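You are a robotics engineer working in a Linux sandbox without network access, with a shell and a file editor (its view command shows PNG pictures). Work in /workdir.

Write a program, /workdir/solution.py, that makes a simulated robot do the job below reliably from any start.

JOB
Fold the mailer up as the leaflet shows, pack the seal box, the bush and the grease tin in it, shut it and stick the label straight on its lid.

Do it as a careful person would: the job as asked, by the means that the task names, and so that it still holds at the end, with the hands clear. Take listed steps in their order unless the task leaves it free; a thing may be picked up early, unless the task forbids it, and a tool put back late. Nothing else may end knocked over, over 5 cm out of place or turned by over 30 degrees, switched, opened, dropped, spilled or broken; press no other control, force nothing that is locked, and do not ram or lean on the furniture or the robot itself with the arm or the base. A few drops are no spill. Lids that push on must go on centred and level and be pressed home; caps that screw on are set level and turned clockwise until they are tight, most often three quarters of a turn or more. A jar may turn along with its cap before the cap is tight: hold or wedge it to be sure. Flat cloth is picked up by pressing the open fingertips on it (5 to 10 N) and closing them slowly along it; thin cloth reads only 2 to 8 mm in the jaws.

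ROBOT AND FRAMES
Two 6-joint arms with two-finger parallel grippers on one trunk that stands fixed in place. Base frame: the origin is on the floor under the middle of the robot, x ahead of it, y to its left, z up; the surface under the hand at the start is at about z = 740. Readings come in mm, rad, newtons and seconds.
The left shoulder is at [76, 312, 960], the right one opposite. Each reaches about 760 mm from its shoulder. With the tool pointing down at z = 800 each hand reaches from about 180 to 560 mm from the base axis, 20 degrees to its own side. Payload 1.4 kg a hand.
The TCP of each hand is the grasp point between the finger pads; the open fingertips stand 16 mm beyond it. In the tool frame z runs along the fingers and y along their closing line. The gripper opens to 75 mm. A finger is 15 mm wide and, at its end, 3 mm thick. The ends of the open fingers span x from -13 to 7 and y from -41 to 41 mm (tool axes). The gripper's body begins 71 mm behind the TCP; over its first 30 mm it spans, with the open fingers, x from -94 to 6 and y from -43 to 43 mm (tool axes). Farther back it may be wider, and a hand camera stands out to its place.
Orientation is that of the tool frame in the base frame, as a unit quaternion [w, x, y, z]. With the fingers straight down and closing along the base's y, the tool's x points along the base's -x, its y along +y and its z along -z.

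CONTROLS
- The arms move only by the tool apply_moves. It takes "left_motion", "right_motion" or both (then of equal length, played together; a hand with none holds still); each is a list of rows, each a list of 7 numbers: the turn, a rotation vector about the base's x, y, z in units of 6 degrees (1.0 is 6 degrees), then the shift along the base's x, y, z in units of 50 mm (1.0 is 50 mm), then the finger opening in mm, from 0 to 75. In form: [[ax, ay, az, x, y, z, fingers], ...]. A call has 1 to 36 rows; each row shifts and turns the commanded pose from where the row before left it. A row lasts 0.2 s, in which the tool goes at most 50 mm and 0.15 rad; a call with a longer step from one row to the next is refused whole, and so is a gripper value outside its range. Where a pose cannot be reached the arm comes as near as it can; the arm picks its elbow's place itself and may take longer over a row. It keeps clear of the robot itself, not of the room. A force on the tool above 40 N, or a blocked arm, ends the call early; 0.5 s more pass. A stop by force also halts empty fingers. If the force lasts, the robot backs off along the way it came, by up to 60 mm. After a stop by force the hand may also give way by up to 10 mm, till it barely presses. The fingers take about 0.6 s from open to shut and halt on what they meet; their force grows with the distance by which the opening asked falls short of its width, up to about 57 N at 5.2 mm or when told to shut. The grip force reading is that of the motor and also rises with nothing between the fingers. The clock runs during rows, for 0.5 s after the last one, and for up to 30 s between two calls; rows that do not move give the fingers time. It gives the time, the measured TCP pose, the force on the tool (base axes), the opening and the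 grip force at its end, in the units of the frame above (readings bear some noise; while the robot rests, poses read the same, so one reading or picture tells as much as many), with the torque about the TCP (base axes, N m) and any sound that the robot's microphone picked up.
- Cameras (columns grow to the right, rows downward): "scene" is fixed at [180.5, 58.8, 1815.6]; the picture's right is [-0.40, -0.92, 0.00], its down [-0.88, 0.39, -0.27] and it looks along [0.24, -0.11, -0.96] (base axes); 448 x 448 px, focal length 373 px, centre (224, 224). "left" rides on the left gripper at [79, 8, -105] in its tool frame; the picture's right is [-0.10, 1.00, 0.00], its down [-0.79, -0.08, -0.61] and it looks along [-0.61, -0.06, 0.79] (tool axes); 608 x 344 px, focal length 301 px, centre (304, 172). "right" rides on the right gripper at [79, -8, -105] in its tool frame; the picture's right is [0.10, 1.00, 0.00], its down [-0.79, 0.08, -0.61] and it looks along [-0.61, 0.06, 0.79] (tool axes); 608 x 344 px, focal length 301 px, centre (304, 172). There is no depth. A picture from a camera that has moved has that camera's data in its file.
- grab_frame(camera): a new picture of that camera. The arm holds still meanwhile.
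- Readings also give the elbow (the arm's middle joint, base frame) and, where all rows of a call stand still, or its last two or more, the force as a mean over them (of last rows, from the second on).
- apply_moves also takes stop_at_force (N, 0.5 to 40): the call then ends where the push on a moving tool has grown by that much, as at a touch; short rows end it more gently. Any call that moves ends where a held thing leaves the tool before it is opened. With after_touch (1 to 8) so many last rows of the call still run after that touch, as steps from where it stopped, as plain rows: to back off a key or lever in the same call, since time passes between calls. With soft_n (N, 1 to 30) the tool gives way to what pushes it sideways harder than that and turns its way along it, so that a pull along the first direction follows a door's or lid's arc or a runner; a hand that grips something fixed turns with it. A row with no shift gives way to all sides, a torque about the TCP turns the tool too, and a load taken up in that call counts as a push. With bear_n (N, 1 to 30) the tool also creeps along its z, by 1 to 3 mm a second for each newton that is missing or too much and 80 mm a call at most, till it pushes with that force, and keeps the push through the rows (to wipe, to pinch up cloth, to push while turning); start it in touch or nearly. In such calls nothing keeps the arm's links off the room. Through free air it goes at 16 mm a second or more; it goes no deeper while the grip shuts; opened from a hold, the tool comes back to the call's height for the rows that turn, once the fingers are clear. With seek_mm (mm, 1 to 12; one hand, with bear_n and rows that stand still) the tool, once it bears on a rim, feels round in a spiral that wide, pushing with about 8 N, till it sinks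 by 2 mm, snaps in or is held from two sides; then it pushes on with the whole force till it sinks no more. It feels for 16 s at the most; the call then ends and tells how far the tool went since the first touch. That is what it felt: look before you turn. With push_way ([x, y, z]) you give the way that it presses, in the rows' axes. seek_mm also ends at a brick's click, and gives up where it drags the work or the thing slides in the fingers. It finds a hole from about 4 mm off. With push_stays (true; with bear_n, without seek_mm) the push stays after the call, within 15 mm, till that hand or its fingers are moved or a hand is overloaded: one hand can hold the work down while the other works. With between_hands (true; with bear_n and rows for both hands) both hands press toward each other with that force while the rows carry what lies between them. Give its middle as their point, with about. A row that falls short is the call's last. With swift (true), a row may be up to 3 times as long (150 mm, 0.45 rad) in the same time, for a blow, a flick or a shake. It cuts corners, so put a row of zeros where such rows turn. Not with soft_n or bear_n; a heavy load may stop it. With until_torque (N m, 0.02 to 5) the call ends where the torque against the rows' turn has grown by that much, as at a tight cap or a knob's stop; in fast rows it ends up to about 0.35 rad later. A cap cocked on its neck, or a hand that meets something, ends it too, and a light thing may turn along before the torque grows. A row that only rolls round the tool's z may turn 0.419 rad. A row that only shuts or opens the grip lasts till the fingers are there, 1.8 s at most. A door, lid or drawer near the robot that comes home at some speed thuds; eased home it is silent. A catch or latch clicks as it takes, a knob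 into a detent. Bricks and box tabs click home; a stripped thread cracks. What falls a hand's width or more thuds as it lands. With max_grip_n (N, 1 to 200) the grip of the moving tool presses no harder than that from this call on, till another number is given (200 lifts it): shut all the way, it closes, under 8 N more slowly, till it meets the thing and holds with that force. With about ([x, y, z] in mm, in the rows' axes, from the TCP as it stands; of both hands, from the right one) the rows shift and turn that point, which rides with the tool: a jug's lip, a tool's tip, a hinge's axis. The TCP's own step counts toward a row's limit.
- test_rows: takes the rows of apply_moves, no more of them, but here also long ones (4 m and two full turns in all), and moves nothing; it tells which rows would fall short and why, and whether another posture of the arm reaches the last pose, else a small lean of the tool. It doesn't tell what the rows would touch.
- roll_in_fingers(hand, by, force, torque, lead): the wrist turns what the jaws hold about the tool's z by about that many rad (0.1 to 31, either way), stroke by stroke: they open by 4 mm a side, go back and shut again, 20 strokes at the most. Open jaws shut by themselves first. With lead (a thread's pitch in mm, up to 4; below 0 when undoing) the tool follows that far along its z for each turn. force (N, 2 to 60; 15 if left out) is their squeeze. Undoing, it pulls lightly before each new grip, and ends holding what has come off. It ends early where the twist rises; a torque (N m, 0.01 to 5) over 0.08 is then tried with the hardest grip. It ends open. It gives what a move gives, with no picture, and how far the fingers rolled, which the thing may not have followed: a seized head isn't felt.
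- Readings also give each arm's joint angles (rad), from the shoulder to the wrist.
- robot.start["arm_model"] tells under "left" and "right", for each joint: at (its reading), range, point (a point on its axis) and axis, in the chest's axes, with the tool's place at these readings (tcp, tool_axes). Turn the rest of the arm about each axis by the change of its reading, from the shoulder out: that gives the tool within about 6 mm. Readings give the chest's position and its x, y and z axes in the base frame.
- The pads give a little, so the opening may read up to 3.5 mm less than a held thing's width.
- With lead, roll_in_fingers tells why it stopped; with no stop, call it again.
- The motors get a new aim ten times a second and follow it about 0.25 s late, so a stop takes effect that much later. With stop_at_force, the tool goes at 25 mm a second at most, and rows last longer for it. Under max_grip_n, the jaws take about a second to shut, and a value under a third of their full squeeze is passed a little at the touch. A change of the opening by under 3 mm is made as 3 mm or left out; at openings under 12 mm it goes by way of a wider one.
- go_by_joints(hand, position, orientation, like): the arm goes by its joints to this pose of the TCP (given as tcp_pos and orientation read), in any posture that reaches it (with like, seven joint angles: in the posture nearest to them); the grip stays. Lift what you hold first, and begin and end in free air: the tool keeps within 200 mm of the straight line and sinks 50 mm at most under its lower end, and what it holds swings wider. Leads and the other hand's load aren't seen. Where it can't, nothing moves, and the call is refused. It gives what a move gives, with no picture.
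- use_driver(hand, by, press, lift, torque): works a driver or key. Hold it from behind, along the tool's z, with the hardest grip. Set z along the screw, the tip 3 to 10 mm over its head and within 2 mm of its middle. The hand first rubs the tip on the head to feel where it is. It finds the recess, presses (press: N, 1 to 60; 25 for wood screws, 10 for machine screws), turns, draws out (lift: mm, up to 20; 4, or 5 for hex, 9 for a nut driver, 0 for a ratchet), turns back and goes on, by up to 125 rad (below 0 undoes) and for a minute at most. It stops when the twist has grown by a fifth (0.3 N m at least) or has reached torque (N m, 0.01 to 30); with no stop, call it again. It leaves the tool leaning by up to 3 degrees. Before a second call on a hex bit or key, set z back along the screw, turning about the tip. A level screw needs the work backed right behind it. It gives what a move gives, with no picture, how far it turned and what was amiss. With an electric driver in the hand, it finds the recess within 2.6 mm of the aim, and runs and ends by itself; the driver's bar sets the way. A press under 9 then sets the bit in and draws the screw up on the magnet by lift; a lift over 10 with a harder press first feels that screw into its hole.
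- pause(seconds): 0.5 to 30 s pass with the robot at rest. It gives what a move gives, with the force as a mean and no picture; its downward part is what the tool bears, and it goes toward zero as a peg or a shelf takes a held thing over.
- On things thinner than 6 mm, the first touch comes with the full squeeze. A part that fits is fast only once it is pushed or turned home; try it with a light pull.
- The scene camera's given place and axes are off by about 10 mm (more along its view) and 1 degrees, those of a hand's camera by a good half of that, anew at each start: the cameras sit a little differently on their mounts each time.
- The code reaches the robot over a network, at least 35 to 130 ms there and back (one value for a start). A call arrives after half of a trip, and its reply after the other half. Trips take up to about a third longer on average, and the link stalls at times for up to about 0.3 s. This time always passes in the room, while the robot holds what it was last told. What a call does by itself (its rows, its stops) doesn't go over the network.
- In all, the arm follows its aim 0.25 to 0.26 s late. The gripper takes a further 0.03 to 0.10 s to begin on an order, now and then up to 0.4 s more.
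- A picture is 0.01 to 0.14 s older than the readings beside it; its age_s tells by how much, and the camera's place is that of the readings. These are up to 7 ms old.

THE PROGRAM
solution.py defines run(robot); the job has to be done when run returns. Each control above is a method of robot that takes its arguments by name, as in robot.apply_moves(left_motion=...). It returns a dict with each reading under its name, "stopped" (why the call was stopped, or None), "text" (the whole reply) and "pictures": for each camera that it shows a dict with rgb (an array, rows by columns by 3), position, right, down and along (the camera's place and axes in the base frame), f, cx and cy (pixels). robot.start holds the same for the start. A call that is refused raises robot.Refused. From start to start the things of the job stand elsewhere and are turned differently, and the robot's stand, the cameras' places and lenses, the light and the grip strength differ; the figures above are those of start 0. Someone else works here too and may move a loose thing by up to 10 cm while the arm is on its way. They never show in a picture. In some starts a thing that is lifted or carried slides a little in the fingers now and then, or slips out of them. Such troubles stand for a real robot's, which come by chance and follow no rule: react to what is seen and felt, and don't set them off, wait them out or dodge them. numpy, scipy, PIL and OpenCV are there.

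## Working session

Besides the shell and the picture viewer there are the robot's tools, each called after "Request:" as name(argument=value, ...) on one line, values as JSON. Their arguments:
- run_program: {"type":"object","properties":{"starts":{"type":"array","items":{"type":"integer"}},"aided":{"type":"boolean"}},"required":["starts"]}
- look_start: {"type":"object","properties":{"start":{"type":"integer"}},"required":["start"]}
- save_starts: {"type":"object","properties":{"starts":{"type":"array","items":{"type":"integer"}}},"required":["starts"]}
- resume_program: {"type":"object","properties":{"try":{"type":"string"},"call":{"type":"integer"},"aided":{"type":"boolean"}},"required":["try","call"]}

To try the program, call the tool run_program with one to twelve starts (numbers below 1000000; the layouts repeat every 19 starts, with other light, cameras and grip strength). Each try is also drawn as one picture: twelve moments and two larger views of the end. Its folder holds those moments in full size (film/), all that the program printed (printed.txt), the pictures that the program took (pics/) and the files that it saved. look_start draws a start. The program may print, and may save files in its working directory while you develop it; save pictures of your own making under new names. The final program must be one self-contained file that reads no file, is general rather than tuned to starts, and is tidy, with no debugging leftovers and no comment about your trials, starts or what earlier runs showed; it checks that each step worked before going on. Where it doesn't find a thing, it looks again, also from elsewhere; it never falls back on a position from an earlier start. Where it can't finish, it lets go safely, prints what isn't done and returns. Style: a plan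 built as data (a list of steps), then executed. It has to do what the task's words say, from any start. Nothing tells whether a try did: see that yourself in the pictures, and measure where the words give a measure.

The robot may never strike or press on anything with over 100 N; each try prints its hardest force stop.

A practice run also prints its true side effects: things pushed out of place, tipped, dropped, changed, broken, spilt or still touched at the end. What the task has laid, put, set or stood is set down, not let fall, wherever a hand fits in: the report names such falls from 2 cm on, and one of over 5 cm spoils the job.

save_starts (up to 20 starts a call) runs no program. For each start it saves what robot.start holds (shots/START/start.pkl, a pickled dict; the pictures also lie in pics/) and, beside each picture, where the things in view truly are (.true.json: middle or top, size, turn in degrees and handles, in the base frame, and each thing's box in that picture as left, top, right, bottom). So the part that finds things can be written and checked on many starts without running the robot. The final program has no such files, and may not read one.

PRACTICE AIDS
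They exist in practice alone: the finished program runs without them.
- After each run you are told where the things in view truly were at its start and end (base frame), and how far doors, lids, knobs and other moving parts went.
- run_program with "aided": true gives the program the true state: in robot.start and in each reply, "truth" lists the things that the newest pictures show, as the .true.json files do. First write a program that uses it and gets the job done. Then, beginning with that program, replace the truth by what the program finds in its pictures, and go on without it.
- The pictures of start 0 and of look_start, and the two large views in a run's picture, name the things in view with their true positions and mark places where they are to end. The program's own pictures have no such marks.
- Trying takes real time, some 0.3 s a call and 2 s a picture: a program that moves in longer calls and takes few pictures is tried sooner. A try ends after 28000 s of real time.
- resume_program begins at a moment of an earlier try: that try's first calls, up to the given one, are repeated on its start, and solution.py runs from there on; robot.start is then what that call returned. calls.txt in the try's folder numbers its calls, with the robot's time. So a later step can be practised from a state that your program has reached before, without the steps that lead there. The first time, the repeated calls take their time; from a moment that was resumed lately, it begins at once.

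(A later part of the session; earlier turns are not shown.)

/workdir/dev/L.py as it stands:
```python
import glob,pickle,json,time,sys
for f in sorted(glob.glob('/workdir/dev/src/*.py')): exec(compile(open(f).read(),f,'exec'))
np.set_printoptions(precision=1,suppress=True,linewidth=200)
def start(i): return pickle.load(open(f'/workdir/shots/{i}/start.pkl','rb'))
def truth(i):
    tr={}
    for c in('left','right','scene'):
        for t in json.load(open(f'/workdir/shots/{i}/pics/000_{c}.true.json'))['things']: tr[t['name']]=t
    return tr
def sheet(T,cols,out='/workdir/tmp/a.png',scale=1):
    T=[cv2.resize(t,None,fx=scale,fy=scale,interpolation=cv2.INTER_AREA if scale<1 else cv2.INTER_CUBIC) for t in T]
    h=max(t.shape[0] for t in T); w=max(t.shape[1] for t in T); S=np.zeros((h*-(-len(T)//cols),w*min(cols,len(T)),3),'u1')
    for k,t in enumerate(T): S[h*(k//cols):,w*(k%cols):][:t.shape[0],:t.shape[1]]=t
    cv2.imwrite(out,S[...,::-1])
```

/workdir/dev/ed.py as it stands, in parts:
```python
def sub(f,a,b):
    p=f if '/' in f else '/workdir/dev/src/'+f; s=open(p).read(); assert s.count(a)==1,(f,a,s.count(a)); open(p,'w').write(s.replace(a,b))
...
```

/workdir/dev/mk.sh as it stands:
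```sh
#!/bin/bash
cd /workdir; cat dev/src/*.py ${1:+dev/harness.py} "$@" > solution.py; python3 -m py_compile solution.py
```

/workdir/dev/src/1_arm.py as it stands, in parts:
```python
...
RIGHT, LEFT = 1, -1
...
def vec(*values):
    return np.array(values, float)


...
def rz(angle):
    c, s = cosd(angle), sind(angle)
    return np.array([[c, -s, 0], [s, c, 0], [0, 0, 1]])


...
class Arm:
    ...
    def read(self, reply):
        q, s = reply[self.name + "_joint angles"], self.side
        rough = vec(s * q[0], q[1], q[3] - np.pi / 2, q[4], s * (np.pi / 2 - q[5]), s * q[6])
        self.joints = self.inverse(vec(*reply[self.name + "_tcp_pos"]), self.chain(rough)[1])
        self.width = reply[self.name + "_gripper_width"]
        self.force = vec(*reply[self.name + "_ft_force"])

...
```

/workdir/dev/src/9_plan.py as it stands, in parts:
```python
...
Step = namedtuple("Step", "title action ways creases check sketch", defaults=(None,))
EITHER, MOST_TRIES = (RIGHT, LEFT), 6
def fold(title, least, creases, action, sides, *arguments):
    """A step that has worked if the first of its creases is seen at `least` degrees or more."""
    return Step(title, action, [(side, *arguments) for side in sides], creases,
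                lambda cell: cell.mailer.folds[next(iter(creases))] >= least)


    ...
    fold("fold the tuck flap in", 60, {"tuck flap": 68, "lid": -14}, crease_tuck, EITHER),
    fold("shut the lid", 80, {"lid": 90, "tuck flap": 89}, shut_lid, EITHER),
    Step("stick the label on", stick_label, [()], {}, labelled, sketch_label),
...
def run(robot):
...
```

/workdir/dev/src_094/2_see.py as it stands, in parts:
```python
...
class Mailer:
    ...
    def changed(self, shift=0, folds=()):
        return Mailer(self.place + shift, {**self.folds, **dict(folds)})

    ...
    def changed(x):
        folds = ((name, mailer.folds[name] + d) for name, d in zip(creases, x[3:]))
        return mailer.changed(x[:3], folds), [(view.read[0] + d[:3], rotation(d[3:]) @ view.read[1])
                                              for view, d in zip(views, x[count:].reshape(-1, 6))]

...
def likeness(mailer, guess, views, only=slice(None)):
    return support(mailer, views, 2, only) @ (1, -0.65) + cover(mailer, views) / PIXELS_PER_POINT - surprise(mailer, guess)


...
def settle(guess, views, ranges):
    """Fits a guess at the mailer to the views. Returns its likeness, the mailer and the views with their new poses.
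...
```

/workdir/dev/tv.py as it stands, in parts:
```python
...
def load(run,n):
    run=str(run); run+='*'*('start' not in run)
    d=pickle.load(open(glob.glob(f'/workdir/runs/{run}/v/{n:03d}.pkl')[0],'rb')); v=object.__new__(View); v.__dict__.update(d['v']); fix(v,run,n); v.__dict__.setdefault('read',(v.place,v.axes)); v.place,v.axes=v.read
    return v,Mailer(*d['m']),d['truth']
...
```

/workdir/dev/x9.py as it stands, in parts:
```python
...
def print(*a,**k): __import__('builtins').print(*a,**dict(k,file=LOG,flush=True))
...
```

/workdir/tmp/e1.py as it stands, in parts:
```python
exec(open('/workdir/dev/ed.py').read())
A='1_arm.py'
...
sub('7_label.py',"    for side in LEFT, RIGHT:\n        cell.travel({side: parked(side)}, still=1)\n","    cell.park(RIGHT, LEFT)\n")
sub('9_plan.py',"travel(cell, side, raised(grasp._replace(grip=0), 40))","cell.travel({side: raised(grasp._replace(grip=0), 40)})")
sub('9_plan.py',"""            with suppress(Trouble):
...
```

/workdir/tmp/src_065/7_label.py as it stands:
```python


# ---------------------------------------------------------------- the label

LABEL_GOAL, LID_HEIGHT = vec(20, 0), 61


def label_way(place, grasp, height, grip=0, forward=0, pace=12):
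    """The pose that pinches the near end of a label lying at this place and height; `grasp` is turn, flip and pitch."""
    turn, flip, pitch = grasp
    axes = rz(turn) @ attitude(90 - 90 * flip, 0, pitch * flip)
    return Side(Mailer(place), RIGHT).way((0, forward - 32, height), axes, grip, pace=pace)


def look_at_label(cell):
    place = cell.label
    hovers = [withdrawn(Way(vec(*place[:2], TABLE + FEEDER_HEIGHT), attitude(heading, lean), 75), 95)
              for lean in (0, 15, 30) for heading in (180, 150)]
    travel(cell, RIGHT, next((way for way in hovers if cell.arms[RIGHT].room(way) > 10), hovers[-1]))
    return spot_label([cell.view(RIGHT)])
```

View /workdir/tmp/a.png

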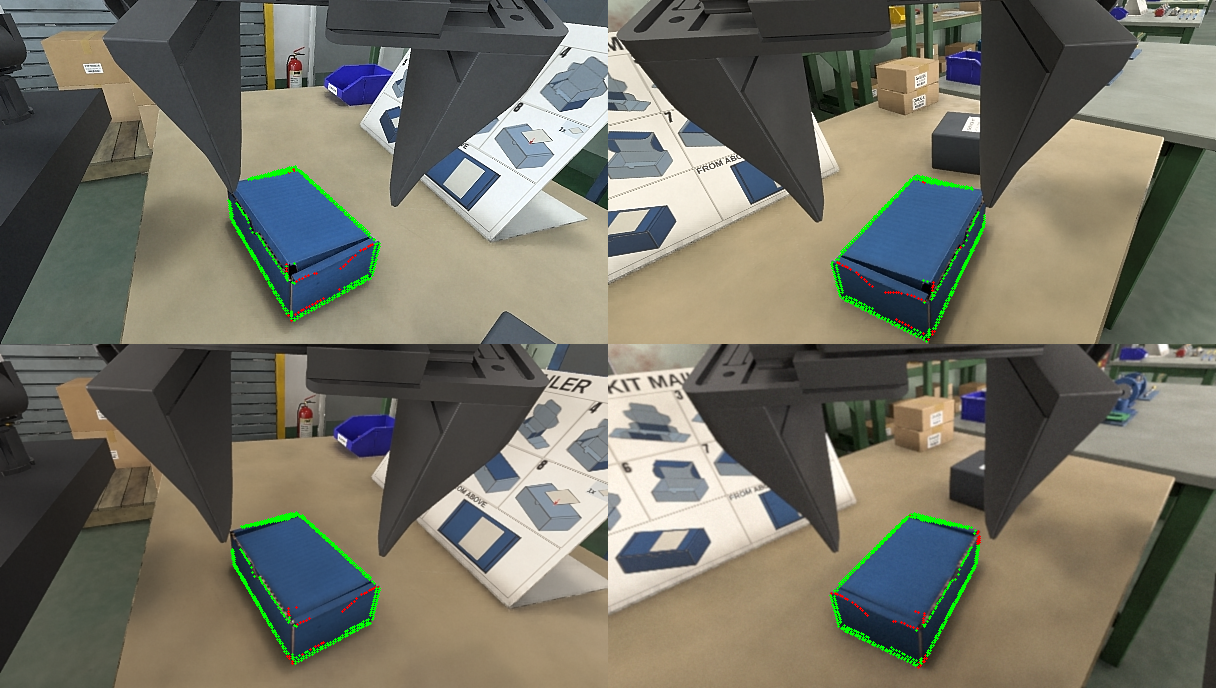

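```bash
cd /workdir; for d in runs/094_start* runs/103_start19; do echo $d $(grep "shut_lid:1[0-9] [RL]" $d/trace.txt | tail -1) $(grep heard $d/log.txt | tail -1 | cut -c1-50); done; cat dev/src/7_label.py
```

```text
runs/094_start19
runs/094_start20 740 let_go:1<shut_lid:14 L at -25 -48 121 err 0 0 0 cmd 0 0 0 F 0 0 0 w 62 g 0 !! 469 ['heard: click, click']
runs/094_start21 767 let_go:1<shut_lid:14 L at -25 -38 122 err 1 -1 0 cmd 0 0 0 F 0 0 1 w 62 g 0 !! 552 ['heard: click, click']
runs/094_start22 883 let_go:1<shut_lid:14 L at -22 -41 116 err -2 1 -2 cmd 0 0 0 F -1 1 1 w 63 g 0 !! 614 ['heard: click, click']
runs/094_start24 767 let_go:1<shut_lid:14 L at -24 -57 120 err -1 -1 0 cmd 0 0 0 F 1 -1 2 w 63 g 0 !! 526 ['heard: click, click']
runs/094_start25 871 let_go:1<shut_lid:14 L at -24 -38 122 err 2 -1 1 cmd 0 0 0 F -1 0 1 w 62 g 0 !! 535 ['heard: click, click']
runs/094_start26 857 let_go:1<shut_lid:14 L at -25 -34 120 err 2 1 -1 cmd 0 0 0 F 0 1 2 w 63 g 0 !! 602 ['heard: click, click']
runs/094_start27 !! 611 ['heard: click, click']
runs/094_start29
runs/094_start31 778 let_go:1<shut_lid:14 L at -25 -37 121 err 1 0 -1 cmd 0 0 0 F -2 -1 0 w 63 g 0 !! 563 ['heard: click, click']
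runs/094_start32
runs/094_start33 !! 485 ['heard: click, click']
runs/103_start19 766 let_go:1<shut_lid:14 L at -24 -41 122 err -1 1 2 cmd 0 0 0 F 1 0 2 w 62 g 0 !! 535 ['heard: click, click']


# ---------------------------------------------------------------- the label

LABEL_GOAL, LID_HEIGHT, LABEL_PINCH, LABEL_DROOP, LABEL_SAG = vec(20, 0, 0), 60, 32, 8, 5


def label_way(place, grasp, height, grip=0, pace=12):
    """The pose that pinches the near end of a label at this place and height; `grasp` is turn, flip and pitch."""
    turn, flip, pitch = grasp
    axes = rz(turn) @ attitude(90 - 90 * flip, 0, pitch * flip)
    return Side(Mailer(place), RIGHT).way((0, -LABEL_PINCH, height), axes, grip, pace=pace)


def label_goal(mailer):
    return vec(*(mailer.origin + mailer.axes @ LABEL_GOAL)[:2], mailer.place[2])


def flattest(cell, place, height, turn, flip, points=np.zeros((0, 3))):
    """The flattest grasp of a label at this place that the arm has room for, the more after failures, after its merit."""
    options = []
    for pitch in range(79, 54, -3):
        way = label_way(place, (turn, flip, pitch), height, 26)
        ways = way, withdrawn(way, 22), raised(withdrawn(way, 22), 45)
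        lack = max(0, 10 + 3 * len(cell.failures) - min(*map(cell.arms[RIGHT].room, ways), hand_gap(way, points) + 3))
        options.append((pitch - 5 * lack, (turn, flip, pitch)))
        if not lack:
            break
    return max(options)


def label_grasp(cell):
    """The grasp that suits both the feeder and the lid best."""
    feeder, options = feeder_points(cell.label, -19), []
    for turn, flip in product(np.arange(-52.5, 53, 7.5), (1, -1)):
        merit, grasp = flattest(cell, cell.label, FEEDER_HEIGHT, turn, flip, feeder)
        if merit > 20:
            on_lid = max(flattest(cell, goal, LID_HEIGHT, turn, flip)[0] - cost
                         for goal, cost in (((440, -40, -95), 0), ((470, -60, -75), 10)))
            options.append((min(merit + 8, on_lid) + 0.1 * on_lid - 0.15 * abs(turn), grasp))
    if not options:
        raise Trouble("the label is out of reach")
    return max(options)[1]


def look_at_label(cell):
    """Finds the label's place on the feeder anew, from as steeply above as the arm allows."""
    middle = vec(*cell.label[:2], TABLE + FEEDER_HEIGHT)
    hovers = [Way(middle + axes @ (22, 0, -85), axes, 75)
              for lean in (-10, 0, 15, 30) for heading in (180, 140) for axes in [attitude(heading, lean)]]
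    for hover in [way for way in hovers if cell.arms[RIGHT].room(way) > 10][:3]:
        cell.travel({RIGHT: hover}, still=1)
        view = cell.view(RIGHT)
        place = spot_label([view])
        if place is not None:
            off, share = fit_label(view, vec(*place[:2], middle[2]), rz(place[2]))
            if share > 0.6:
                return place + off
    raise Trouble("the label is not on its feeder")


def take_label(cell):
    """Pinches the end of the label that stands out over the feeder, and peels it off. Returns the grasp."""
    cell.park(LEFT)
    cell.label = look_at_label(cell)
    grasp = label_grasp(cell)
    pinch = label_way(cell.label, grasp, FEEDER_HEIGHT, 26)
    cell.travel({RIGHT: raised(withdrawn(pinch, 22), 45)}, still=1)
    cell.move({RIGHT: [withdrawn(pinch, 24)]}, free=True)
    cell.move({RIGHT: [withdrawn(pinch, 22), pinch]}, still=1)
    cell.move({RIGHT: [pinch._replace(grip=0)]}, still=5, grip_force=20)
    lifted = raised(pinch._replace(tip=pinch.tip + 10 * pinch.axes[:, 2] * (1, 1, 0), grip=0), 35, 6)
    cell.move({RIGHT: [lifted, raised(lifted, 25, 10)]})
    return grasp


def label_presser(frame, u, v, grip, force=7):
    """The left hand's pose that presses on the label at this point from its middle."""
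    return frame.way((-LABEL_GOAL[0] - u, v, LID_HEIGHT + 2), attitude(0, 30), grip, force=-UP * force)


def sight_label(cell, goal, grasp):
    """The place to aim at for the held label to come down on its goal, as the left hand's camera sees both."""
    turn, flip, pitch = grasp
    view, mailer = cell.look_closely(LEFT)
    tip = cell.arms[RIGHT].pose()[0]
    axes = rz(goal[2] + turn) @ rx(pitch - 90) @ rz(-turn) @ rx(-LABEL_DROOP)
    off, share = fit_label(view, tip + LABEL_PINCH * axes[:, 1] - LABEL_SAG * UP, axes)
    if share < 0.35:
        cell.held_label = None
        raise Trouble("the label is not in the fingers")
    skew = wrap(np.degrees(np.arctan2(axes[1, 0], axes[0, 0])) - goal[2])
    return label_goal(mailer) - off - (0, 0, skew)


def lay_label(cell, grasp, sight=sight_label):
    """Lays the held label on the lid, far end first, and draws the finger out while the other hand holds it down."""
    frame, goal = cell.side(LEFT), label_goal(cell.mailer)
    length = LABEL_SIZE[0] / 2 + LABEL_PINCH
    touch = length * sind(90 - grasp[2] + LABEL_DROOP)

    def lowered(height):
        way = label_way(goal, grasp, LID_HEIGHT + height, pace=5)
        shortening = length - np.sqrt(length ** 2 - min(height, touch) ** 2)
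        return way._replace(tip=way.tip + shortening * unit(way.axes[:, 2] * (1, 1, 0)))

    cell.travel({RIGHT: lowered(touch + 45)._replace(pace=30)}, still=1)
    cell.move({RIGHT: [lowered(touch + 18)]}, free=True)
    cell.travel({LEFT: frame.way((32, 36, LID_HEIGHT + 112), attitude(0, 25), 0)}, still=1)
    goal = sight(cell, goal, grasp)
    cell.move({RIGHT: [lowered(touch + 16)]}, free=True, still=1)
    cell.move({RIGHT: [lowered(height) for height in (touch + 14, touch, touch * 0.7, touch * 0.4, 5)]})
    cell.move({LEFT: landing(label_presser(frame, 0, 22, 24), 35)})
    held, cell.held_label = cell.arms[RIGHT].goal, None
    loose = held._replace(tip=held.tip - 8 * grasp[1] * held.axes[:, 1], grip=16)
    clear = withdrawn(loose, 22)._replace(pace=4)
    cell.move({RIGHT: [loose] * 3 + [clear, raised(clear, 45)]}, grip_force=200)
    let_go(cell, LEFT)


def smooth_label(cell):
    """Presses the label on all over, from its middle outward."""
    frame = cell.side(LEFT)
    cell.travel({LEFT: raised(label_presser(frame, 0, 0, 22), 50)}, still=1)
    for v, grip in ((0, 22), (0, 68)):
        cell.move({LEFT: [way for u in (0, -25, 25) for press in [label_presser(frame, u, v, grip)]
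                          for way in landing(press, 14)[::2] + [press, press, raised(press, 0), raised(press, 14)]]})
    let_go(cell, LEFT)


def stick_label(cell):
    cell.held_label = cell.held_label or take_label(cell)
    merit, grasp = flattest(cell, label_goal(cell.mailer), LID_HEIGHT, *cell.held_label[:2])
    if merit < 20:
        raise Trouble("the lid is out of the label's reach")
    lay_label(cell, grasp)
    cell.park(RIGHT, LEFT)
    smooth_label(cell)


def sketch_label(cell):
    lay_label(cell, (*label_grasp(cell)[:2], 64), lambda cell, goal, grasp: goal)


def labelled(cell):
    """Whether the label is seen lying straight on the lid."""
    cell.park(RIGHT)
    cell.travel({LEFT: cell.side(LEFT).way((0, 0, LID_HEIGHT + 90), attitude(0, 15), 75)}, still=1)
    view, mailer = cell.look_closely(LEFT)
    goal = label_goal(mailer)
    off, share = fit_label(view, vec(*goal[:2], TABLE + LID_HEIGHT), mailer.axes)
    return share > 0.5 and norm(off[:2]) < 15 and abs(off[2]) < 6
```

```bash
cd /workdir; for d in runs/094_start* runs/103_start19; do grep "^[0-9]* shut_lid:13 [RL]" $d/trace.txt | tail -1; done; cat > dev/lb.py <<'E'
"""lb.py run.. : the label's true place on the lid"""
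import sys,os; R=sys.argv[1:]; sys.argv=['x']
exec(open('/workdir/dev/tv.py').read())
for d in [d for r in R for d in sorted(glob.glob(f'/workdir/runs/{r}_*'))]:
    T={}
    for f in sorted(glob.glob(d+'/v/*.pkl'),key=lambda f:int(os.path.basename(f)[:-4]))[-60:]: T.update(pickle.load(open(f,'rb'))['truth'])
    if 'label' in T and 'mailer lid' in T and T['label']['centre'][2]<805:
        a,b=vec(*T['mailer right wall top']['centre']),vec(*T['mailer left wall top']['centre']); yaw=np.degrees(np.arctan2(*(a-b)[1::-1]))
        print(os.path.basename(d),((T['label']['centre']-(a+b)/2)@rz(yaw)).round(1),round(T['label']['yaw']-yaw,1),T['label'].get('tilt'),T['mailer lid']['now'])
E
python3 dev/lb.py 094 103
```

```text
094_start21 [24.6 -0.6 -1. ] -1.2 2 91.5
094_start22 [24.4 -1.5 -1. ] -1.2 2 90.9
094_start24 [25.   1.3 -1. ] -3.2 2 91.5
094_start25 [19.9  4.4 -1. ] -1.2 3 91.5
094_start26 [26.3  2.7 -1. ] -1.9 2 91.5
094_start31 [23.9 -0.6  0. ] -2.2 3 91.5
103_start19 [19.7 -1.3 -1. ] -2.5 2 91.5
```

```bash
cd /workdir; for d in runs/094_start* runs/103_start19; do grep "^[0-9]* shut_lid:\S* [RL]" $d/trace.txt | tail -1; done; for d in runs/094_start2[12456] runs/094_start31 runs/103_start19; do grep "^[0-9]* lay_label:\S* R" $d/trace.txt | sed -n '2p;4p' | cut -d' ' -f5-11 | tr '\n' '|'; echo; done; grep -i -o '"name": "[^"]*label[^}]*}' shots/0/*scene*.true.json shots/0/pics/*scene*.true.json 2>/dev/null | head -3
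```

```text
739 shut_lid:13<attempt:5 L at -22 -43 64 err 4 5 2 cmd 0 0 -12 F 1 0 -14 w 62 g 1
766 shut_lid:13<attempt:5 L at -25 -37 58 err 1 1 -4 cmd 0 0 -12 F 0 1 -13 w 62 g 0
882 shut_lid:13<attempt:5 L at -21 -43 55 err 0 -1 -4 cmd 0 0 -12 F -1 1 -12 w 63 g 0
766 shut_lid:13<attempt:5 L at -24 -59 54 err -1 -2 -6 cmd 0 0 -12 F 1 1 -13 w 63 g 0
870 shut_lid:13<attempt:5 L at -28 -46 54 err -2 -9 -7 cmd 0 0 -12 F -1 0 -14 w 62 g 0
856 shut_lid:13<attempt:5 L at -27 -39 55 err -1 -4 -5 cmd 0 0 -12 F 0 1 -12 w 63 g 0
777 shut_lid:13<attempt:5 L at -28 -44 55 err -2 -7 -7 cmd 0 0 -12 F 1 1 -14 w 63 g 1
765 shut_lid:13<attempt:5 L at -24 -42 55 err -1 0 -5 cmd 0 0 -12 F 0 0 -13 w 62 g 0
28 -27 112 err 0 0 -4|19 -53 125 err 1 0 -1|
33 -29 113 err 0 -1 1|25 -51 126 err 2 1 1|
26 -30 112 err 1 0 0|16 -55 123 err 2 0 -2|
15 -27 109 err 0 0 -1|16 -36 67 err 1 1 2|
30 -24 105 err 2 1 -4|20 -48 123 err 2 1 -1|
25 -22 115 err 1 0 0|17 -49 125 err 1 0 -1|
22 -25 114 err -1 1 1|13 -50 123 err 1 0 -2|
shots/0/pics/000_scene.true.json:"name": "label", "centre": [491.0, -373.0, 815.0], "size": [70.0, 90.0, 0.0], "yaw": -111.0, "tilt": 0, "foot_top_z": [814.0, 816.0], "box": [309, 150, 337, 180]}
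```

```bash
cd /workdir; python3 - <<'E'
exec(open('dev/ed.py').read())
open('dev/src/5_lid.py','a').write('''

def lid_shut(cell):
    """Whether the views bear out a level lid better than one that stands proud."""
    if cell.mailer.folds["lid"] < 80:
        return False
    _, mailer, views = settle(cell.mailer, cell.views, {})
    level, proud = (mailer.changed(folds={"lid": angle}) for angle in (90, 82))
    return likeness(level, level, views) > likeness(proud, proud, views)
''')
sub('9_plan.py','''    fold("shut the lid", 80, {"lid": 90, "tuck flap": 89}, shut_lid, EITHER),''','''    Step("shut the lid", shut_lid, [(RIGHT,), (LEFT,)], {"lid": 90, "tuck flap": 89}, lid_shut),''')
E
cat > tmp/l2.py <<'E'
import sys; sys.argv=['x']
exec(open('/workdir/dev/tv.py').read())
import re,types
for d in sorted(glob.glob('/workdir/runs/09[0-4]_*'))+['/workdir/runs/103_start19']+sorted(glob.glob('/workdir/runs/084_*')):
    log=open(d+'/log.txt').read(); f=re.findall(r'== call (\d+) t=\d+ shut the lid',log)
    if not f: continue
    n=int(f[-1]); run=d.split('/')[-1]; L=[load(run,k) for k in (n-5,n-4,n-2,n-1,n)]
    print(run,L[-1][1].folds['lid'].round(1),L[-1][2].get('mailer lid',{}).get('now'),lid_shut(types.SimpleNamespace(mailer=L[-1][1],views=[l[0] for l in L[:4]])))
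E
python3 tmp/l2.py; grep -n "packed\|labelled" dev/fake.py dev/harness.py dev/x9.py | cut -c1-220; cat dev/dryall.sh
```

```text
093_start2 92.9 91.3 True
094_start20 82.8 81.9 False
094_start21 85.1 91.5 True
094_start22 84.6 91.3 True
094_start24 84.7 91.3 True
094_start25 84.3 91.3 True
094_start26 84.1 91.5 True
094_start31 84.5 91.5 True
103_start19 84.8 91.3 True
084_start11 85.7 91.2 True
084_start15 54.5 53.2 False
084_start18 84.2 91.2 True
084_start2 55.2 53.2 False
084_start4 90.4 91.3 True
084_start6 85.8 91.3 True
084_start9 85.2 91.3 True
#!/bin/bash
cd /workdir; echo "$@" | tr ' ' '\n' | xargs -P2 -I{} sh -c 'python3 dev/fake.py {} > tmp/dry/{}.txt 2>&1'
for i in "$@"; do echo "$i slides $(grep -c ' slide \[' tmp/dry/$i.txt) aside $(grep -c ' aside ' tmp/dry/$i.txt) $(grep '==' tmp/dry/$i.txt | tail -1) rooms $(grep ' go [(]' tmp/dry/$i.txt | python3 -c "
import sys,re
print(*[max(eval(l[l.rindex('['):])) for l in sys.stdin])")"; grep -v -e '==' -e ' go (' -e ' slide \[' -e ' aside ' -e '^--' -e 'dry ok' tmp/dry/$i.txt | cut -c1-${W:-200} | head -${N:-6}; done
```

```bash
cd /workdir; echo "if DRY: settle=lambda m,v,r:(0,m,v); likeness=lambda m,*a: m.folds['lid']" >> dev/x9.py; dev/mk.sh dev/x9.py; OMP_NUM_THREADS=1 FAST=1 N=3 dev/dryall.sh 4 9 11 13 15 16 17 18 8 10 14 | cut -c1-200; cp -r dev/src dev/src_104
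```

```text
4 slides 3 aside 1 == call 478 t=929 stick the label on ok rooms 41 41 15 21 22 38 32 44 22 21 41 32 52 69 71 95 53 35 51 44 29 39
9 slides 3 aside 2 == call 489 t=951 stick the label on ok rooms 51 40 19 31 34 16 21 49 29 28 16 24 54 68 49 45 45 21 51 43 27 34
11 slides 5 aside 3 == call 524 t=1009 stick the label on ok rooms 26 26 24 28 27 25 51 33 26 31 28 48 28 66 95 95 75 21 46 34 25 32
13 slides 7 aside 3 == call 548 t=1029 stick the label on ok rooms 1 3 17 25 25 23 36 31 26 27 21 29 18 57 70 70 67 32 45 32 25 43
15 slides 6 aside 3 == call 534 t=1021 stick the label on ok rooms 32 21 33 32 33 31 31 27 41 26 6 40 28 46 95 95 72 9 51 36 27 47
16 slides 4 aside 2 == call 501 t=962 stick the label on ok rooms 21 40 31 27 28 26 51 40 27 24 24 31 50 68 95 95 65 37 54 40 22 42
17 slides 6 aside 3 == call 535 t=1024 stick the label on ok rooms 21 16 21 25 26 36 21 36 43 26 24 31 23 65 84 84 77 26 50 32 23 52
18 slides 6 aside 3 == call 536 t=1019 stick the label on ok rooms 26 26 28 29 29 26 36 38 43 29 28 49 24 65 95 95 77 26 51 35 25 47
8 slides 7 aside 3 == call 545 t=1045 stick the label on ok rooms 46 26 34 36 36 31 17 21 25 21 26 11 18 31 56 61 56 21 43 31 30 43
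10 slides 5 aside 1 == call 503 t=961 stick the label on ok rooms 39 36 16 23 24 26 26 32 41 28 31 52 29 66 95 95 76 26 49 33 31 51
14 slides 3 aside 6 == call 531 t=1042 stick the label on ok rooms 49 43 27 29 27 26 28 41 40 27 21 23 54 41 71 64 56 31 53 36 30 37
```

Request:
run_program(starts=[23,28,30,51,34,35,36,37,46,48,52,39], aided=true)

```text
start 23: the program ran to its end; ended at 1316 s after 712 calls; force stops 0; side effects: none; picture: runs/104_start23/film.png
truly, at the start (base frame, mm): mailer middle [431.0, 57.0, 741.0], turned -80.0 degrees; seal box middle [625.0, 282.0, 748.0], turned -85.0 degrees; mailer inside top [435.0, 58.0, 743.0], turned -80.0 degrees; bush middle [502.0, 363.0, 749.0], turned -80.0 degrees; grease tin middle [606.0, 395.0, 749.0], turned 91.0 degrees; label middle [601.0, -332.0, 815.0], turned -90.0 degrees; mailer right front ear middle [371.0, -67.0, 741.0], turned to -0.0 degrees (shut 90.0, open 0.0); mailer front wall middle [350.0, 42.0, 741.0], turned to 0.0 degrees (shut 90.0, open 0.0); mailer right outer wall middle [453.0, -61.0, 741.0], turned to -0.0 degrees (shut 90.0, open 0.0); mailer left front ear middle [330.0, 151.0, 741.0], turned to -0.0 degrees (shut 90.0, open 0.0); mailer right wall top middle [459.0, -94.0, 741.0], turned to 0.0 degrees (shut 90.0, open 0.0); mailer right inner wall middle [465.0, -125.0, 741.0], turned to 0.0 degrees (shut 90.0, open 0.0); mailer left outer wall middle [409.0, 176.0, 741.0], turned to -0.0 degrees (shut 90.0, open 0.0); mailer right back ear middle [532.0, -37.0, 741.0], turned to 0.0 degrees (shut 90.0, open 0.0); mailer back wall middle [514.0, 72.0, 741.0], turned to -0.0 degrees (shut 90.0, open 0.0); mailer left wall top middle [403.0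, 208.0, 741.0], turned to 0.0 degrees (shut 90.0, open 0.0)
truly, at the end (base frame, mm): label middle [449.0, 20.0, 800.0], turned -80.0 degrees; mailer lid middle [447.0, 40.0, 798.0], turned to 91.5 degrees (shut 90.0, open 0.0); mailer front wall middle [393.0, 29.0, 771.0], turned to 89.4 degrees (shut 90.0, open 0.0); mailer tuck flap middle [396.0, 30.0, 770.0], turned to 88.0 degrees (shut 90.0, open 0.0); label feeder middle [639.0, -333.0, 777.0], turned -90.0 degrees; mailer back wall middle [499.0, 51.0, 771.0], turned to 91.0 degrees (shut 90.0, open 0.0); mailer right wall top middle [464.0, -46.0, 801.0], turned to 84.0 degrees (shut 90.0, open 0.0); mailer right outer wall middle [465.0, -49.0, 771.0], turned to 89.6 degrees (shut 90.0, open 0.0); mailer right inner wall middle [463.0, -42.0, 772.0], turned to 95.3 degrees (shut 90.0, open 0.0); mailer right lid wing middle [463.0, -37.0, 777.0], turned to 91.7 degrees (shut 90.0, open 0.0)
truly, parts that move: mailer right front ear turns from 90 (shut) to 0 (open) degrees: -0 at the start, -0.9 to 164.9 on the way, 89.6 at the end; mailer front wall turns from 90 (shut) to 0 (open) degrees: 0 at the start, 0 to 127.1 on the way, 89.4 at the end; mailer right outer wall turns from 90 (shut) to 0 (open) degrees: -0 at the start, -0 to 90.5 on the way, 89.6 at the end; mailer left front ear turns from 90 (shut) to 0 (open) degrees: -0 at the start, -0 to 167 on the way, 89.5 at the end; mailer right wall top turns from 90 (shut) to 0 (open) degrees: 0 at the start, -0.1 to 96.6 on the way, 84 at the end; mailer right inner wall turns from 90 (shut) to 0 (open) degrees: 0 at the start, 0 to 108.1 on the way, 95.3 at the end; mailer left outer wall turns from 90 (shut) to 0 (open) degrees: -0 at the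 start, -0 to 90.6 on the way, 89.6 at the end; mailer right back ear turns from 90 (shut) to 0 (open) degrees: 0 at the start, -5.6 to 168.5 on the way, 89.5 at the end

start 28: the program ran to its end; ended at 1378 s after 729 calls; force stops 0; side effects: none; picture: runs/104_start28/film.png
truly, at the start (base frame, mm): mailer middle [344.0, -46.0, 741.0], turned -99.0 degrees; seal box middle [583.0, 314.0, 748.0], turned -49.0 degrees; mailer inside top [348.0, -47.0, 743.0], turned -99.0 degrees; bush middle [458.0, 408.0, 749.0], turned 137.0 degrees; grease tin middle [573.0, 221.0, 749.0], turned -135.0 degrees; label middle [553.0, -253.0, 815.0], turned -79.0 degrees; mailer front wall middle [262.0, -33.0, 741.0], turned to 0.0 degrees (shut 90.0, open 0.0); mailer right front ear middle [245.0, -143.0, 741.0], turned to -0.0 degrees (shut 90.0, open 0.0); mailer right outer wall middle [325.0, -165.0, 741.0], turned to -0.0 degrees (shut 90.0, open 0.0); mailer right wall top middle [319.0, -198.0, 741.0], turned to 0.0 degrees (shut 90.0, open 0.0); mailer left front ear middle [281.0, 77.0, 741.0], turned to -0.0 degrees (shut 90.0, open 0.0); mailer back wall middle [427.0, -60.0, 741.0], turned to -0.0 degrees (shut 90.0, open 0.0); mailer right inner wall middle [314.0, -229.0, 741.0], turned to 0.0 degrees (shut 90.0, open 0.0); mailer right back ear middle [407.0, -169.0, 741.0], turned to 0.0 degrees (shut 90.0, open 0.0); mailer left outer wall middle [363.0, 73.0, 741.0], turned to -0.0 degrees (shut 90.0, open 0.0); mailer left wall top middle [369.0, 105.0, 741.0], turned to 0.0 degrees (shut 90.0, open 0.0)
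truly, at the end (base frame, mm): label middle [437.0, -32.0, 801.0], turned -80.0 degrees; mailer right wall top middle [450.0, -95.0, 801.0], turned to 84.4 degrees (shut 90.0, open 0.0); mailer right outer wall middle [450.0, -98.0, 771.0], turned to 89.6 degrees (shut 90.0, open 0.0); label feeder middle [590.0, -246.0, 777.0], turned -79.0 degrees; mailer right inner wall middle [449.0, -91.0, 772.0], turned to 94.9 degrees (shut 90.0, open 0.0); mailer right lid wing middle [448.0, -86.0, 777.0], turned to 91.8 degrees (shut 90.0, open 0.0); mailer front wall middle [379.0, -19.0, 771.0], turned to 89.4 degrees (shut 90.0, open 0.0); mailer tuck flap middle [382.0, -19.0, 771.0], turned to 88.9 degrees (shut 90.0, open 0.0); mailer lid middle [432.0, -8.0, 799.0], turned to 90.6 degrees (shut 90.0, open 0.0)
truly, parts that move: mailer front wall turns from 90 (shut) to 0 (open) degrees: 0 at the start, 0 to 120.5 on the way, 89.4 at the end; mailer right front ear turns from 90 (shut) to 0 (open) degrees: -0 at the start, -0 to 165.6 on the way, 89.5 at the end; mailer right outer wall turns from 90 (shut) to 0 (open) degrees: -0 at the start, -0 to 90.6 on the way, 89.6 at the end; mailer right wall top turns from 90 (shut) to 0 (open) degrees: 0 at the start, -0.2 to 92.2 on the way, 84.4 at the end; mailer left front ear turns from 90 (shut) to 0 (open) degrees: -0 at the start, -0 to 164.8 on the way, 89.5 at the end; mailer back wall turns from 90 (shut) to 0 (open) degrees: -0 at the start, -0 to 139 on the way, 91 at the end; mailer right inner wall turns from 90 (shut) to 0 (open) degrees: 0 at the start, 0 to 107.9 on the way, 94.9 at the end; mailer right back ear turns from 90 (shut) to 0 (open) degrees: 0 at the start, -6.6 to 171.9 on the way, 89.5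 at the end

start 30: the program ran to its end; ended at 1640 s after 891 calls; force stops 0; side effects: none; picture: runs/104_start30/film.png
truly, at the start (base frame, mm): mailer middle [315.0, -137.0, 741.0], turned -127.0 degrees; seal box middle [242.0, 83.0, 748.0], turned -127.0 degrees; mailer inside top [319.0, -140.0, 743.0], turned -127.0 degrees; bush middle [480.0, 335.0, 749.0], turned -163.0 degrees; grease tin middle [254.0, 175.0, 749.0], turned 35.0 degrees; label middle [412.0, -445.0, 815.0], turned -55.0 degrees; mailer right back ear middle [314.0, -275.0, 741.0], turned to 0.0 degrees (shut 90.0, open 0.0); mailer back wall middle [382.0, -188.0, 741.0], turned to -0.0 degrees (shut 90.0, open 0.0); mailer left front ear middle [317.0, 1.0, 741.0], turned to -0.0 degrees (shut 90.0, open 0.0); mailer right lid wing middle [386.0, -318.0, 741.0], turned to 0.0 degrees (shut 90.0, open 0.0); mailer lid middle [447.0, -237.0, 741.0], turned to -0.0 degrees (shut 90.0, open 0.0); mailer right outer wall middle [243.0, -233.0, 741.0], turned to -0.0 degrees (shut 90.0, open 0.0); mailer right wall top middle [223.0, -259.0, 741.0], turned to 0.0 degrees (shut 90.0, open 0.0); mailer front wall middle [249.0, -87.0, 741.0], turned to 0.0 degrees (shut 90.0, open 0.0); mailer right inner wall middle [203.0, -285.0, 741.0], turned to 0.0 degrees (shut 90.0, open 0.0); mailer left outer wall middle [388.0, -41.0, 741.0], turned to -0.0 degrees (shut 90.0, open 0.0)
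truly, at the end (base frame, mm): label middle [509.0, 23.0, 801.0], turned -70.0 degrees; label feeder middle [443.0, -423.0, 777.0], turned -55.0 degrees; mailer lid middle [489.0, 70.0, 798.0], turned to 91.5 degrees (shut 90.0, open 0.0); mailer front wall middle [438.0, 49.0, 771.0], turned to 89.4 degrees (shut 90.0, open 0.0); mailer tuck flap middle [441.0, 50.0, 770.0], turned to 88.0 degrees (shut 90.0, open 0.0); mailer back wall middle [538.0, 91.0, 771.0], turned to 91.0 degrees (shut 90.0, open 0.0); mailer right front ear middle [494.0, -22.0, 770.0], turned to 89.7 degrees (shut 90.0, open 0.0)
truly, parts that move: mailer right back ear turns from 90 (shut) to 0 (open) degrees: 0 at the start, -7.4 to 171.7 on the way, 89.5 at the end; mailer back wall turns from 90 (shut) to 0 (open) degrees: -0 at the start, -0 to 139.7 on the way, 91 at the end; mailer left front ear turns from 90 (shut) to 0 (open) degrees: -0 at the start, -0 to 163.8 on the way, 89.5 at the end; mailer right lid wing turns from 90 (shut) to 0 (open) degrees: 0 at the start, -1.2 to 155.5 on the way, 90.4 at the end; mailer lid turns from 90 (shut) to 0 (open) degrees: -0 at the start, -39.4 to 91.5 on the way, 91.5 at the end; mailer right outer wall turns from 90 (shut) to 0 (open) degrees: -0 at the start, -0 to 90.7 on the way, 89.6 at the end; mailer right wall top turns from 90 (shut) to 0 (open) degrees: 0 at the start, 0 to 97.7 on the way, 84.2 at the end; mailer front wall turns from 90 (shut) to 0 (open) degrees: 0 at the start, 0 to 123.8 on the way, 89.4 at the end

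start 51: the program ran to its end; ended at 1639 s after 953 calls; force stops 3, the hardest at 81 N; side effects: none; picture: runs/104_start51/film.png
truly, at the start (base frame, mm): mailer middle [260.0, 97.0, 741.0], turned -83.0 degrees; seal box middle [537.0, 339.0, 748.0], turned -95.0 degrees; mailer inside top [264.0, 97.0, 743.0], turned -83.0 degrees; bush middle [351.0, 343.0, 749.0], turned 130.0 degrees; grease tin middle [421.0, 273.0, 749.0], turned -163.0 degrees; label middle [384.0, -376.0, 815.0], turned -127.0 degrees; mailer right outer wall middle [274.0, -23.0, 741.0], turned to -0.0 degrees (shut 90.0, open 0.0); mailer right wall top middle [278.0, -55.0, 741.0], turned to 0.0 degrees (shut 90.0, open 0.0); mailer right inner wall middle [282.0, -87.0, 741.0], turned to 0.0 degrees (shut 90.0, open 0.0); mailer right front ear middle [192.0, -24.0, 741.0], turned to -0.0 degrees (shut 90.0, open 0.0); mailer right back ear middle [355.0, -3.0, 741.0], turned to 0.0 degrees (shut 90.0, open 0.0); mailer front wall middle [177.0, 87.0, 741.0], turned to 0.0 degrees (shut 90.0, open 0.0); mailer back wall middle [343.0, 107.0, 741.0], turned to -0.0 degrees (shut 90.0, open 0.0); mailer right lid wing middle [437.0, 17.0, 741.0], turned to 0.0 degrees (shut 90.0, open 0.0); mailer left inner wall middle [237.0, 281.0, 741.0], turned to 0.0 degrees (shut 90.0, open 0.0); mailer left wall top middle [241.0, 249.0, 741.0], turned to 0.0 degrees (shut 90.0, open 0.0)
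truly, at the end (base frame, mm): label middle [428.0, -21.0, 800.0], turned -105.0 degrees; label feeder middle [414.0, -399.0, 777.0], turned -127.0 degrees; mailer left wall top middle [451.0, 89.0, 800.0], turned to 91.7 degrees (shut 90.0, open 0.0); mailer right wall top middle [409.0, -81.0, 801.0], turned to 85.0 degrees (shut 90.0, open 0.0); mailer left inner wall middle [450.0, 85.0, 771.0], turned to 87.6 degrees (shut 90.0, open 0.0); mailer right outer wall middle [408.0, -85.0, 771.0], turned to 89.5 degrees (shut 90.0, open 0.0); mailer right inner wall middle [410.0, -78.0, 772.0], turned to 94.2 degrees (shut 90.0, open 0.0); mailer right lid wing middle [412.0, -73.0, 777.0], turned to 92.2 degrees (shut 90.0, open 0.0); mailer front wall middle [377.0, 17.0, 771.0], turned to 89.3 degrees (shut 90.0, open 0.0); mailer tuck flap middle [380.0, 16.0, 770.0], turned to 88.2 degrees (shut 90.0, open 0.0); mailer lid middle [431.0, 4.0, 798.0], turned to 91.4 degrees (shut 90.0, open 0.0)
truly, parts that move: mailer right outer wall turns from 90 (shut) to 0 (open) degrees: -0 at the start, -0.1 to 90.8 on the way, 89.5 at the end; mailer right wall top turns from 90 (shut) to 0 (open) degrees: 0 at the start, -0.2 to 96.6 on the way, 85 at the end; mailer right inner wall turns from 90 (shut) to 0 (open) degrees: 0 at the start, 0 to 110.7 on the way, 94.2 at the end; mailer right front ear turns from 90 (shut) to 0 (open) degrees: -0 at the start, -0 to 164.1 on the way, 89.5 at the end; mailer right back ear turns from 90 (shut) to 0 (open) degrees: 0 at the start, -6 to 170.8 on the way, 89.6 at the end; mailer front wall turns from 90 (shut) to 0 (open) degrees: 0 at the start, 0 to 123.4 on the way, 89.3 at the end; mailer back wall turns from 90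 (shut) to 0 (open) degrees: -0 at the start, -0 to 138.7 on the way, 91.1 at the end; mailer right lid wing turns from 90 (shut) to 0 (open) degrees: 0 at the start, -1.1 to 158.8 on the way, 92.2 at the end

start 34: the program ran to its end; ended at 1418 s after 777 calls; force stops 0; side effects: none; picture: runs/104_start34/film.png
truly, at the start (base frame, mm): mailer middle [341.0, 0.0, 741.0], turned -103.0 degrees; seal box middle [256.0, 249.0, 748.0], turned 165.0 degrees; mailer inside top [345.0, -1.0, 743.0], turned -103.0 degrees; bush middle [334.0, 325.0, 749.0], turned -108.0 degrees; grease tin middle [504.0, 175.0, 749.0], turned 29.0 degrees; label middle [420.0, -254.0, 815.0], turned -114.0 degrees; mailer front wall middle [260.0, 19.0, 741.0], turned to 0.0 degrees (shut 90.0, open 0.0); mailer right front ear middle [236.0, -90.0, 741.0], turned to -0.0 degrees (shut 90.0, open 0.0); mailer right outer wall middle [315.0, -117.0, 741.0], turned to -0.0 degrees (shut 90.0, open 0.0); mailer right wall top middle [307.0, -149.0, 741.0], turned to 0.0 degrees (shut 90.0, open 0.0); mailer back wall middle [423.0, -18.0, 741.0], turned to -0.0 degrees (shut 90.0, open 0.0); mailer right inner wall middle [300.0, -181.0, 741.0], turned to 0.0 degrees (shut 90.0, open 0.0); mailer left inner wall middle [382.0, 181.0, 741.0], turned to 0.0 degrees (shut 90.0, open 0.0); mailer left front ear middle [285.0, 127.0, 741.0], turned to -0.0 degrees (shut 90.0, open 0.0); mailer right back ear middle [397.0, -126.0, 741.0], turned to 0.0 degrees (shut 90.0, open 0.0); mailer left wall top middle [375.0, 150.0, 741.0], turned to 0.0 degrees (shut 90.0, open 0.0)
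truly, at the end (base frame, mm): label middle [467.0, 52.0, 800.0], turned -83.0 degrees; label feeder middle [454.0, -269.0, 777.0], turned -114.0 degrees; mailer left wall top middle [447.0, 161.0, 801.0], turned to 81.2 degrees (shut 90.0, open 0.0); mailer left inner wall middle [447.0, 158.0, 773.0], turned to 98.1 degrees (shut 90.0, open 0.0); mailer front wall middle [407.0, 66.0, 771.0], turned to 89.4 degrees (shut 90.0, open 0.0); mailer lid middle [462.0, 75.0, 798.0], turned to 91.5 degrees (shut 90.0, open 0.0); mailer tuck flap middle [410.0, 67.0, 770.0], turned to 88.1 degrees (shut 90.0, open 0.0); mailer back wall middle [514.0, 84.0, 771.0], turned to 91.0 degrees (shut 90.0, open 0.0); mailer right wall top middle [475.0, -12.0, 801.0], turned to 81.7 degrees (shut 90.0, open 0.0); mailer right outer wall middle [476.0, -15.0, 771.0], turned to 89.6 degrees (shut 90.0, open 0.0)
truly, parts that move: mailer front wall turns from 90 (shut) to 0 (open) degrees: 0 at the start, 0 to 117.5 on the way, 89.4 at the end; mailer right front ear turns from 90 (shut) to 0 (open) degrees: -0 at the start, -0 to 160.5 on the way, 89.5 at the end; mailer right outer wall turns from 90 (shut) to 0 (open) degrees: -0 at the start, -0 to 90.9 on the way, 89.6 at the end; mailer right wall top turns from 90 (shut) to 0 (open) degrees: 0 at the start, -0.1 to 97.7 on the way, 81.7 at the end; mailer back wall turns from 90 (shut) to 0 (open) degrees: -0 at the start, -0 to 139.5 on the way, 91 at the end; mailer right inner wall turns from 90 (shut) to 0 (open) degrees: 0 at the start, -0.1 to 109.4 on the way, 97.5 at the end; mailer left inner wall turns from 90 (shut) to 0 (open) degrees: 0 at the start, 0 to 109.7 on the way, 98.1 at the end; mailer left front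 ear turns from 90 (shut) to 0 (open) degrees: -0 at the start, -0 to 162.8 on the way, 89.5 at the end

start 35: the program ran to its end; ended at 1310 s after 709 calls; force stops 0; side effects: none; picture: runs/104_start35/film.png
truly, at the start (base frame, mm): mailer middle [354.0, -152.0, 741.0], turned -96.0 degrees; seal box middle [394.0, 276.0, 748.0], turned -49.0 degrees; mailer inside top [358.0, -152.0, 743.0], turned -96.0 degrees; bush middle [493.0, 115.0, 749.0], turned 159.0 degrees; grease tin middle [631.0, 136.0, 749.0], turned 51.0 degrees; label middle [343.0, -451.0, 815.0], turned -109.0 degrees; mailer front wall middle [271.0, -143.0, 741.0], turned to 0.0 degrees (shut 90.0, open 0.0); mailer left front ear middle [284.0, -33.0, 741.0], turned to -0.0 degrees (shut 90.0, open 0.0); mailer right front ear middle [260.0, -254.0, 741.0], turned to -0.0 degrees (shut 90.0, open 0.0); mailer left outer wall middle [366.0, -32.0, 741.0], turned to -0.0 degrees (shut 90.0, open 0.0); mailer back wall middle [437.0, -161.0, 741.0], turned to -0.0 degrees (shut 90.0, open 0.0); mailer right outer wall middle [341.0, -272.0, 741.0], turned to -0.0 degrees (shut 90.0, open 0.0); mailer left wall top middle [370.0, 1.0, 741.0], turned to 0.0 degrees (shut 90.0, open 0.0); mailer right wall top middle [338.0, -304.0, 741.0], turned to 0.0 degrees (shut 90.0, open 0.0); mailer left back ear middle [447.0, -50.0, 741.0], turned to 0.0 degrees (shut 90.0, open 0.0); mailer right back ear middle [424.0, -271.0, 741.0], turned to 0.0 degrees (shut 90.0, open 0.0)
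truly, at the end (base frame, mm): label middle [447.0, -7.0, 800.0], turned -82.0 degrees; label feeder middle [379.0, -464.0, 777.0], turned -109.0 degrees; mailer left wall top middle [428.0, 98.0, 801.0], turned to 83.0 degrees (shut 90.0, open 0.0); mailer left inner wall middle [429.0, 95.0, 772.0], turned to 96.3 degrees (shut 90.0, open 0.0); mailer right wall top middle [458.0, -74.0, 801.0], turned to 84.0 degrees (shut 90.0, open 0.0); mailer right outer wall middle [459.0, -78.0, 771.0], turned to 89.6 degrees (shut 90.0, open 0.0); mailer right inner wall middle [458.0, -71.0, 772.0], turned to 95.2 degrees (shut 90.0, open 0.0); mailer right lid wing middle [458.0, -65.0, 777.0], turned to 93.4 degrees (shut 90.0, open 0.0); mailer lid middle [444.0, 12.0, 798.0], turned to 91.5 degrees (shut 90.0, open 0.0); mailer front wall middle [390.0, 3.0, 771.0], turned to 89.4 degrees (shut 90.0, open 0.0); mailer tuck flap middle [393.0, 3.0, 770.0], turned to 88.1 degrees (shut 90.0, open 0.0); mailer back wall middle [496.0, 21.0, 771.0], turned to 91.0 degrees (shut 90.0, open 0.0)
truly, parts that move: mailer front wall turns from 90 (shut) to 0 (open) degrees: 0 at the start, 0 to 122.9 on the way, 89.4 at the end; mailer left front ear turns from 90 (shut) to 0 (open) degrees: -0 at the start, -0 to 163.9 on the way, 89.5 at the end; mailer right front ear turns from 90 (shut) to 0 (open) degrees: -0 at the start, -0 to 164.9 on the way, 89.5 at the end; mailer left outer wall turns from 90 (shut) to 0 (open) degrees: -0 at the start, -0 to 90.6 on the way, 89.6 at the end; mailer back wall turns from 90 (shut) to 0 (open) degrees: -0 at the start, -0 to 137.5 on the way, 91 at the end; mailer right outer wall turns from 90 (shut) to 0 (open) degrees: -0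 at the start, -0 to 90.6 on the way, 89.6 at the end; mailer left wall top turns from 90 (shut) to 0 (open) degrees: 0 at the start, -0.1 to 98 on the way, 83 at the end; mailer right wall top turns from 90 (shut) to 0 (open) degrees: 0 at the start, -0.2 to 97.9 on the way, 84 at the end

start 36: the program ran to its end; ended at 1530 s after 862 calls; force stops 0; side effects: none; picture: runs/104_start36/film.png
truly, at the start (base frame, mm): mailer middle [281.0, -40.0, 741.0], turned -58.0 degrees; seal box middle [272.0, 205.0, 748.0], turned -20.0 degrees; mailer inside top [285.0, -37.0, 743.0], turned -58.0 degrees; bush middle [360.0, 298.0, 749.0], turned 92.0 degrees; grease tin middle [419.0, 224.0, 749.0], turned 143.0 degrees; label middle [431.0, -315.0, 815.0], turned -60.0 degrees; mailer right outer wall middle [346.0, -142.0, 741.0], turned to -0.0 degrees (shut 90.0, open 0.0); mailer right wall top middle [363.0, -169.0, 741.0], turned to 0.0 degrees (shut 90.0, open 0.0); mailer right back ear middle [410.0, -90.0, 741.0], turned to 0.0 degrees (shut 90.0, open 0.0); mailer right front ear middle [271.0, -177.0, 741.0], turned to -0.0 degrees (shut 90.0, open 0.0); mailer back wall middle [352.0, 5.0, 741.0], turned to -0.0 degrees (shut 90.0, open 0.0); mailer right inner wall middle [380.0, -197.0, 741.0], turned to 0.0 degrees (shut 90.0, open 0.0); mailer front wall middle [211.0, -84.0, 741.0], turned to 0.0 degrees (shut 90.0, open 0.0); mailer right lid wing middle [476.0, -36.0, 741.0], turned to 0.0 degrees (shut 90.0, open 0.0); mailer lid middle [421.0, 49.0, 741.0], turned to -0.0 degrees (shut 90.0, open 0.0); mailer left lid wing middle [368.0, 134.0, 741.0], turned to 0.0 degrees (shut 90.0, open 0.0)
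truly, at the end (base frame, mm): label middle [458.0, 59.0, 800.0], turned -72.0 degrees; label feeder middle [464.0, -296.0, 777.0], turned -60.0 degrees; mailer left wall top middle [428.0, 165.0, 801.0], turned to 83.3 degrees (shut 90.0, open 0.0); mailer left outer wall middle [427.0, 168.0, 771.0], turned to 89.6 degrees (shut 90.0, open 0.0); mailer left inner wall middle [429.0, 161.0, 772.0], turned to 95.9 degrees (shut 90.0, open 0.0); mailer lid middle [453.0, 81.0, 798.0], turned to 91.5 degrees (shut 90.0, open 0.0); mailer front wall middle [400.0, 66.0, 771.0], turned to 89.4 degrees (shut 90.0, open 0.0); mailer tuck flap middle [403.0, 67.0, 770.0], turned to 88.0 degrees (shut 90.0, open 0.0); mailer back wall middle [504.0, 95.0, 771.0], turned to 91.0 degrees (shut 90.0, open 0.0); mailer right wall top middle [476.0, -4.0, 801.0], turned to 82.7 degrees (shut 90.0, open 0.0); mailer right outer wall middle [477.0, -7.0, 771.0], turned to 89.6 degrees (shut 90.0, open 0.0); mailer right inner wall middle [475.0, 0.0, 772.0], turned to 96.5 degrees (shut 90.0, open 0.0)
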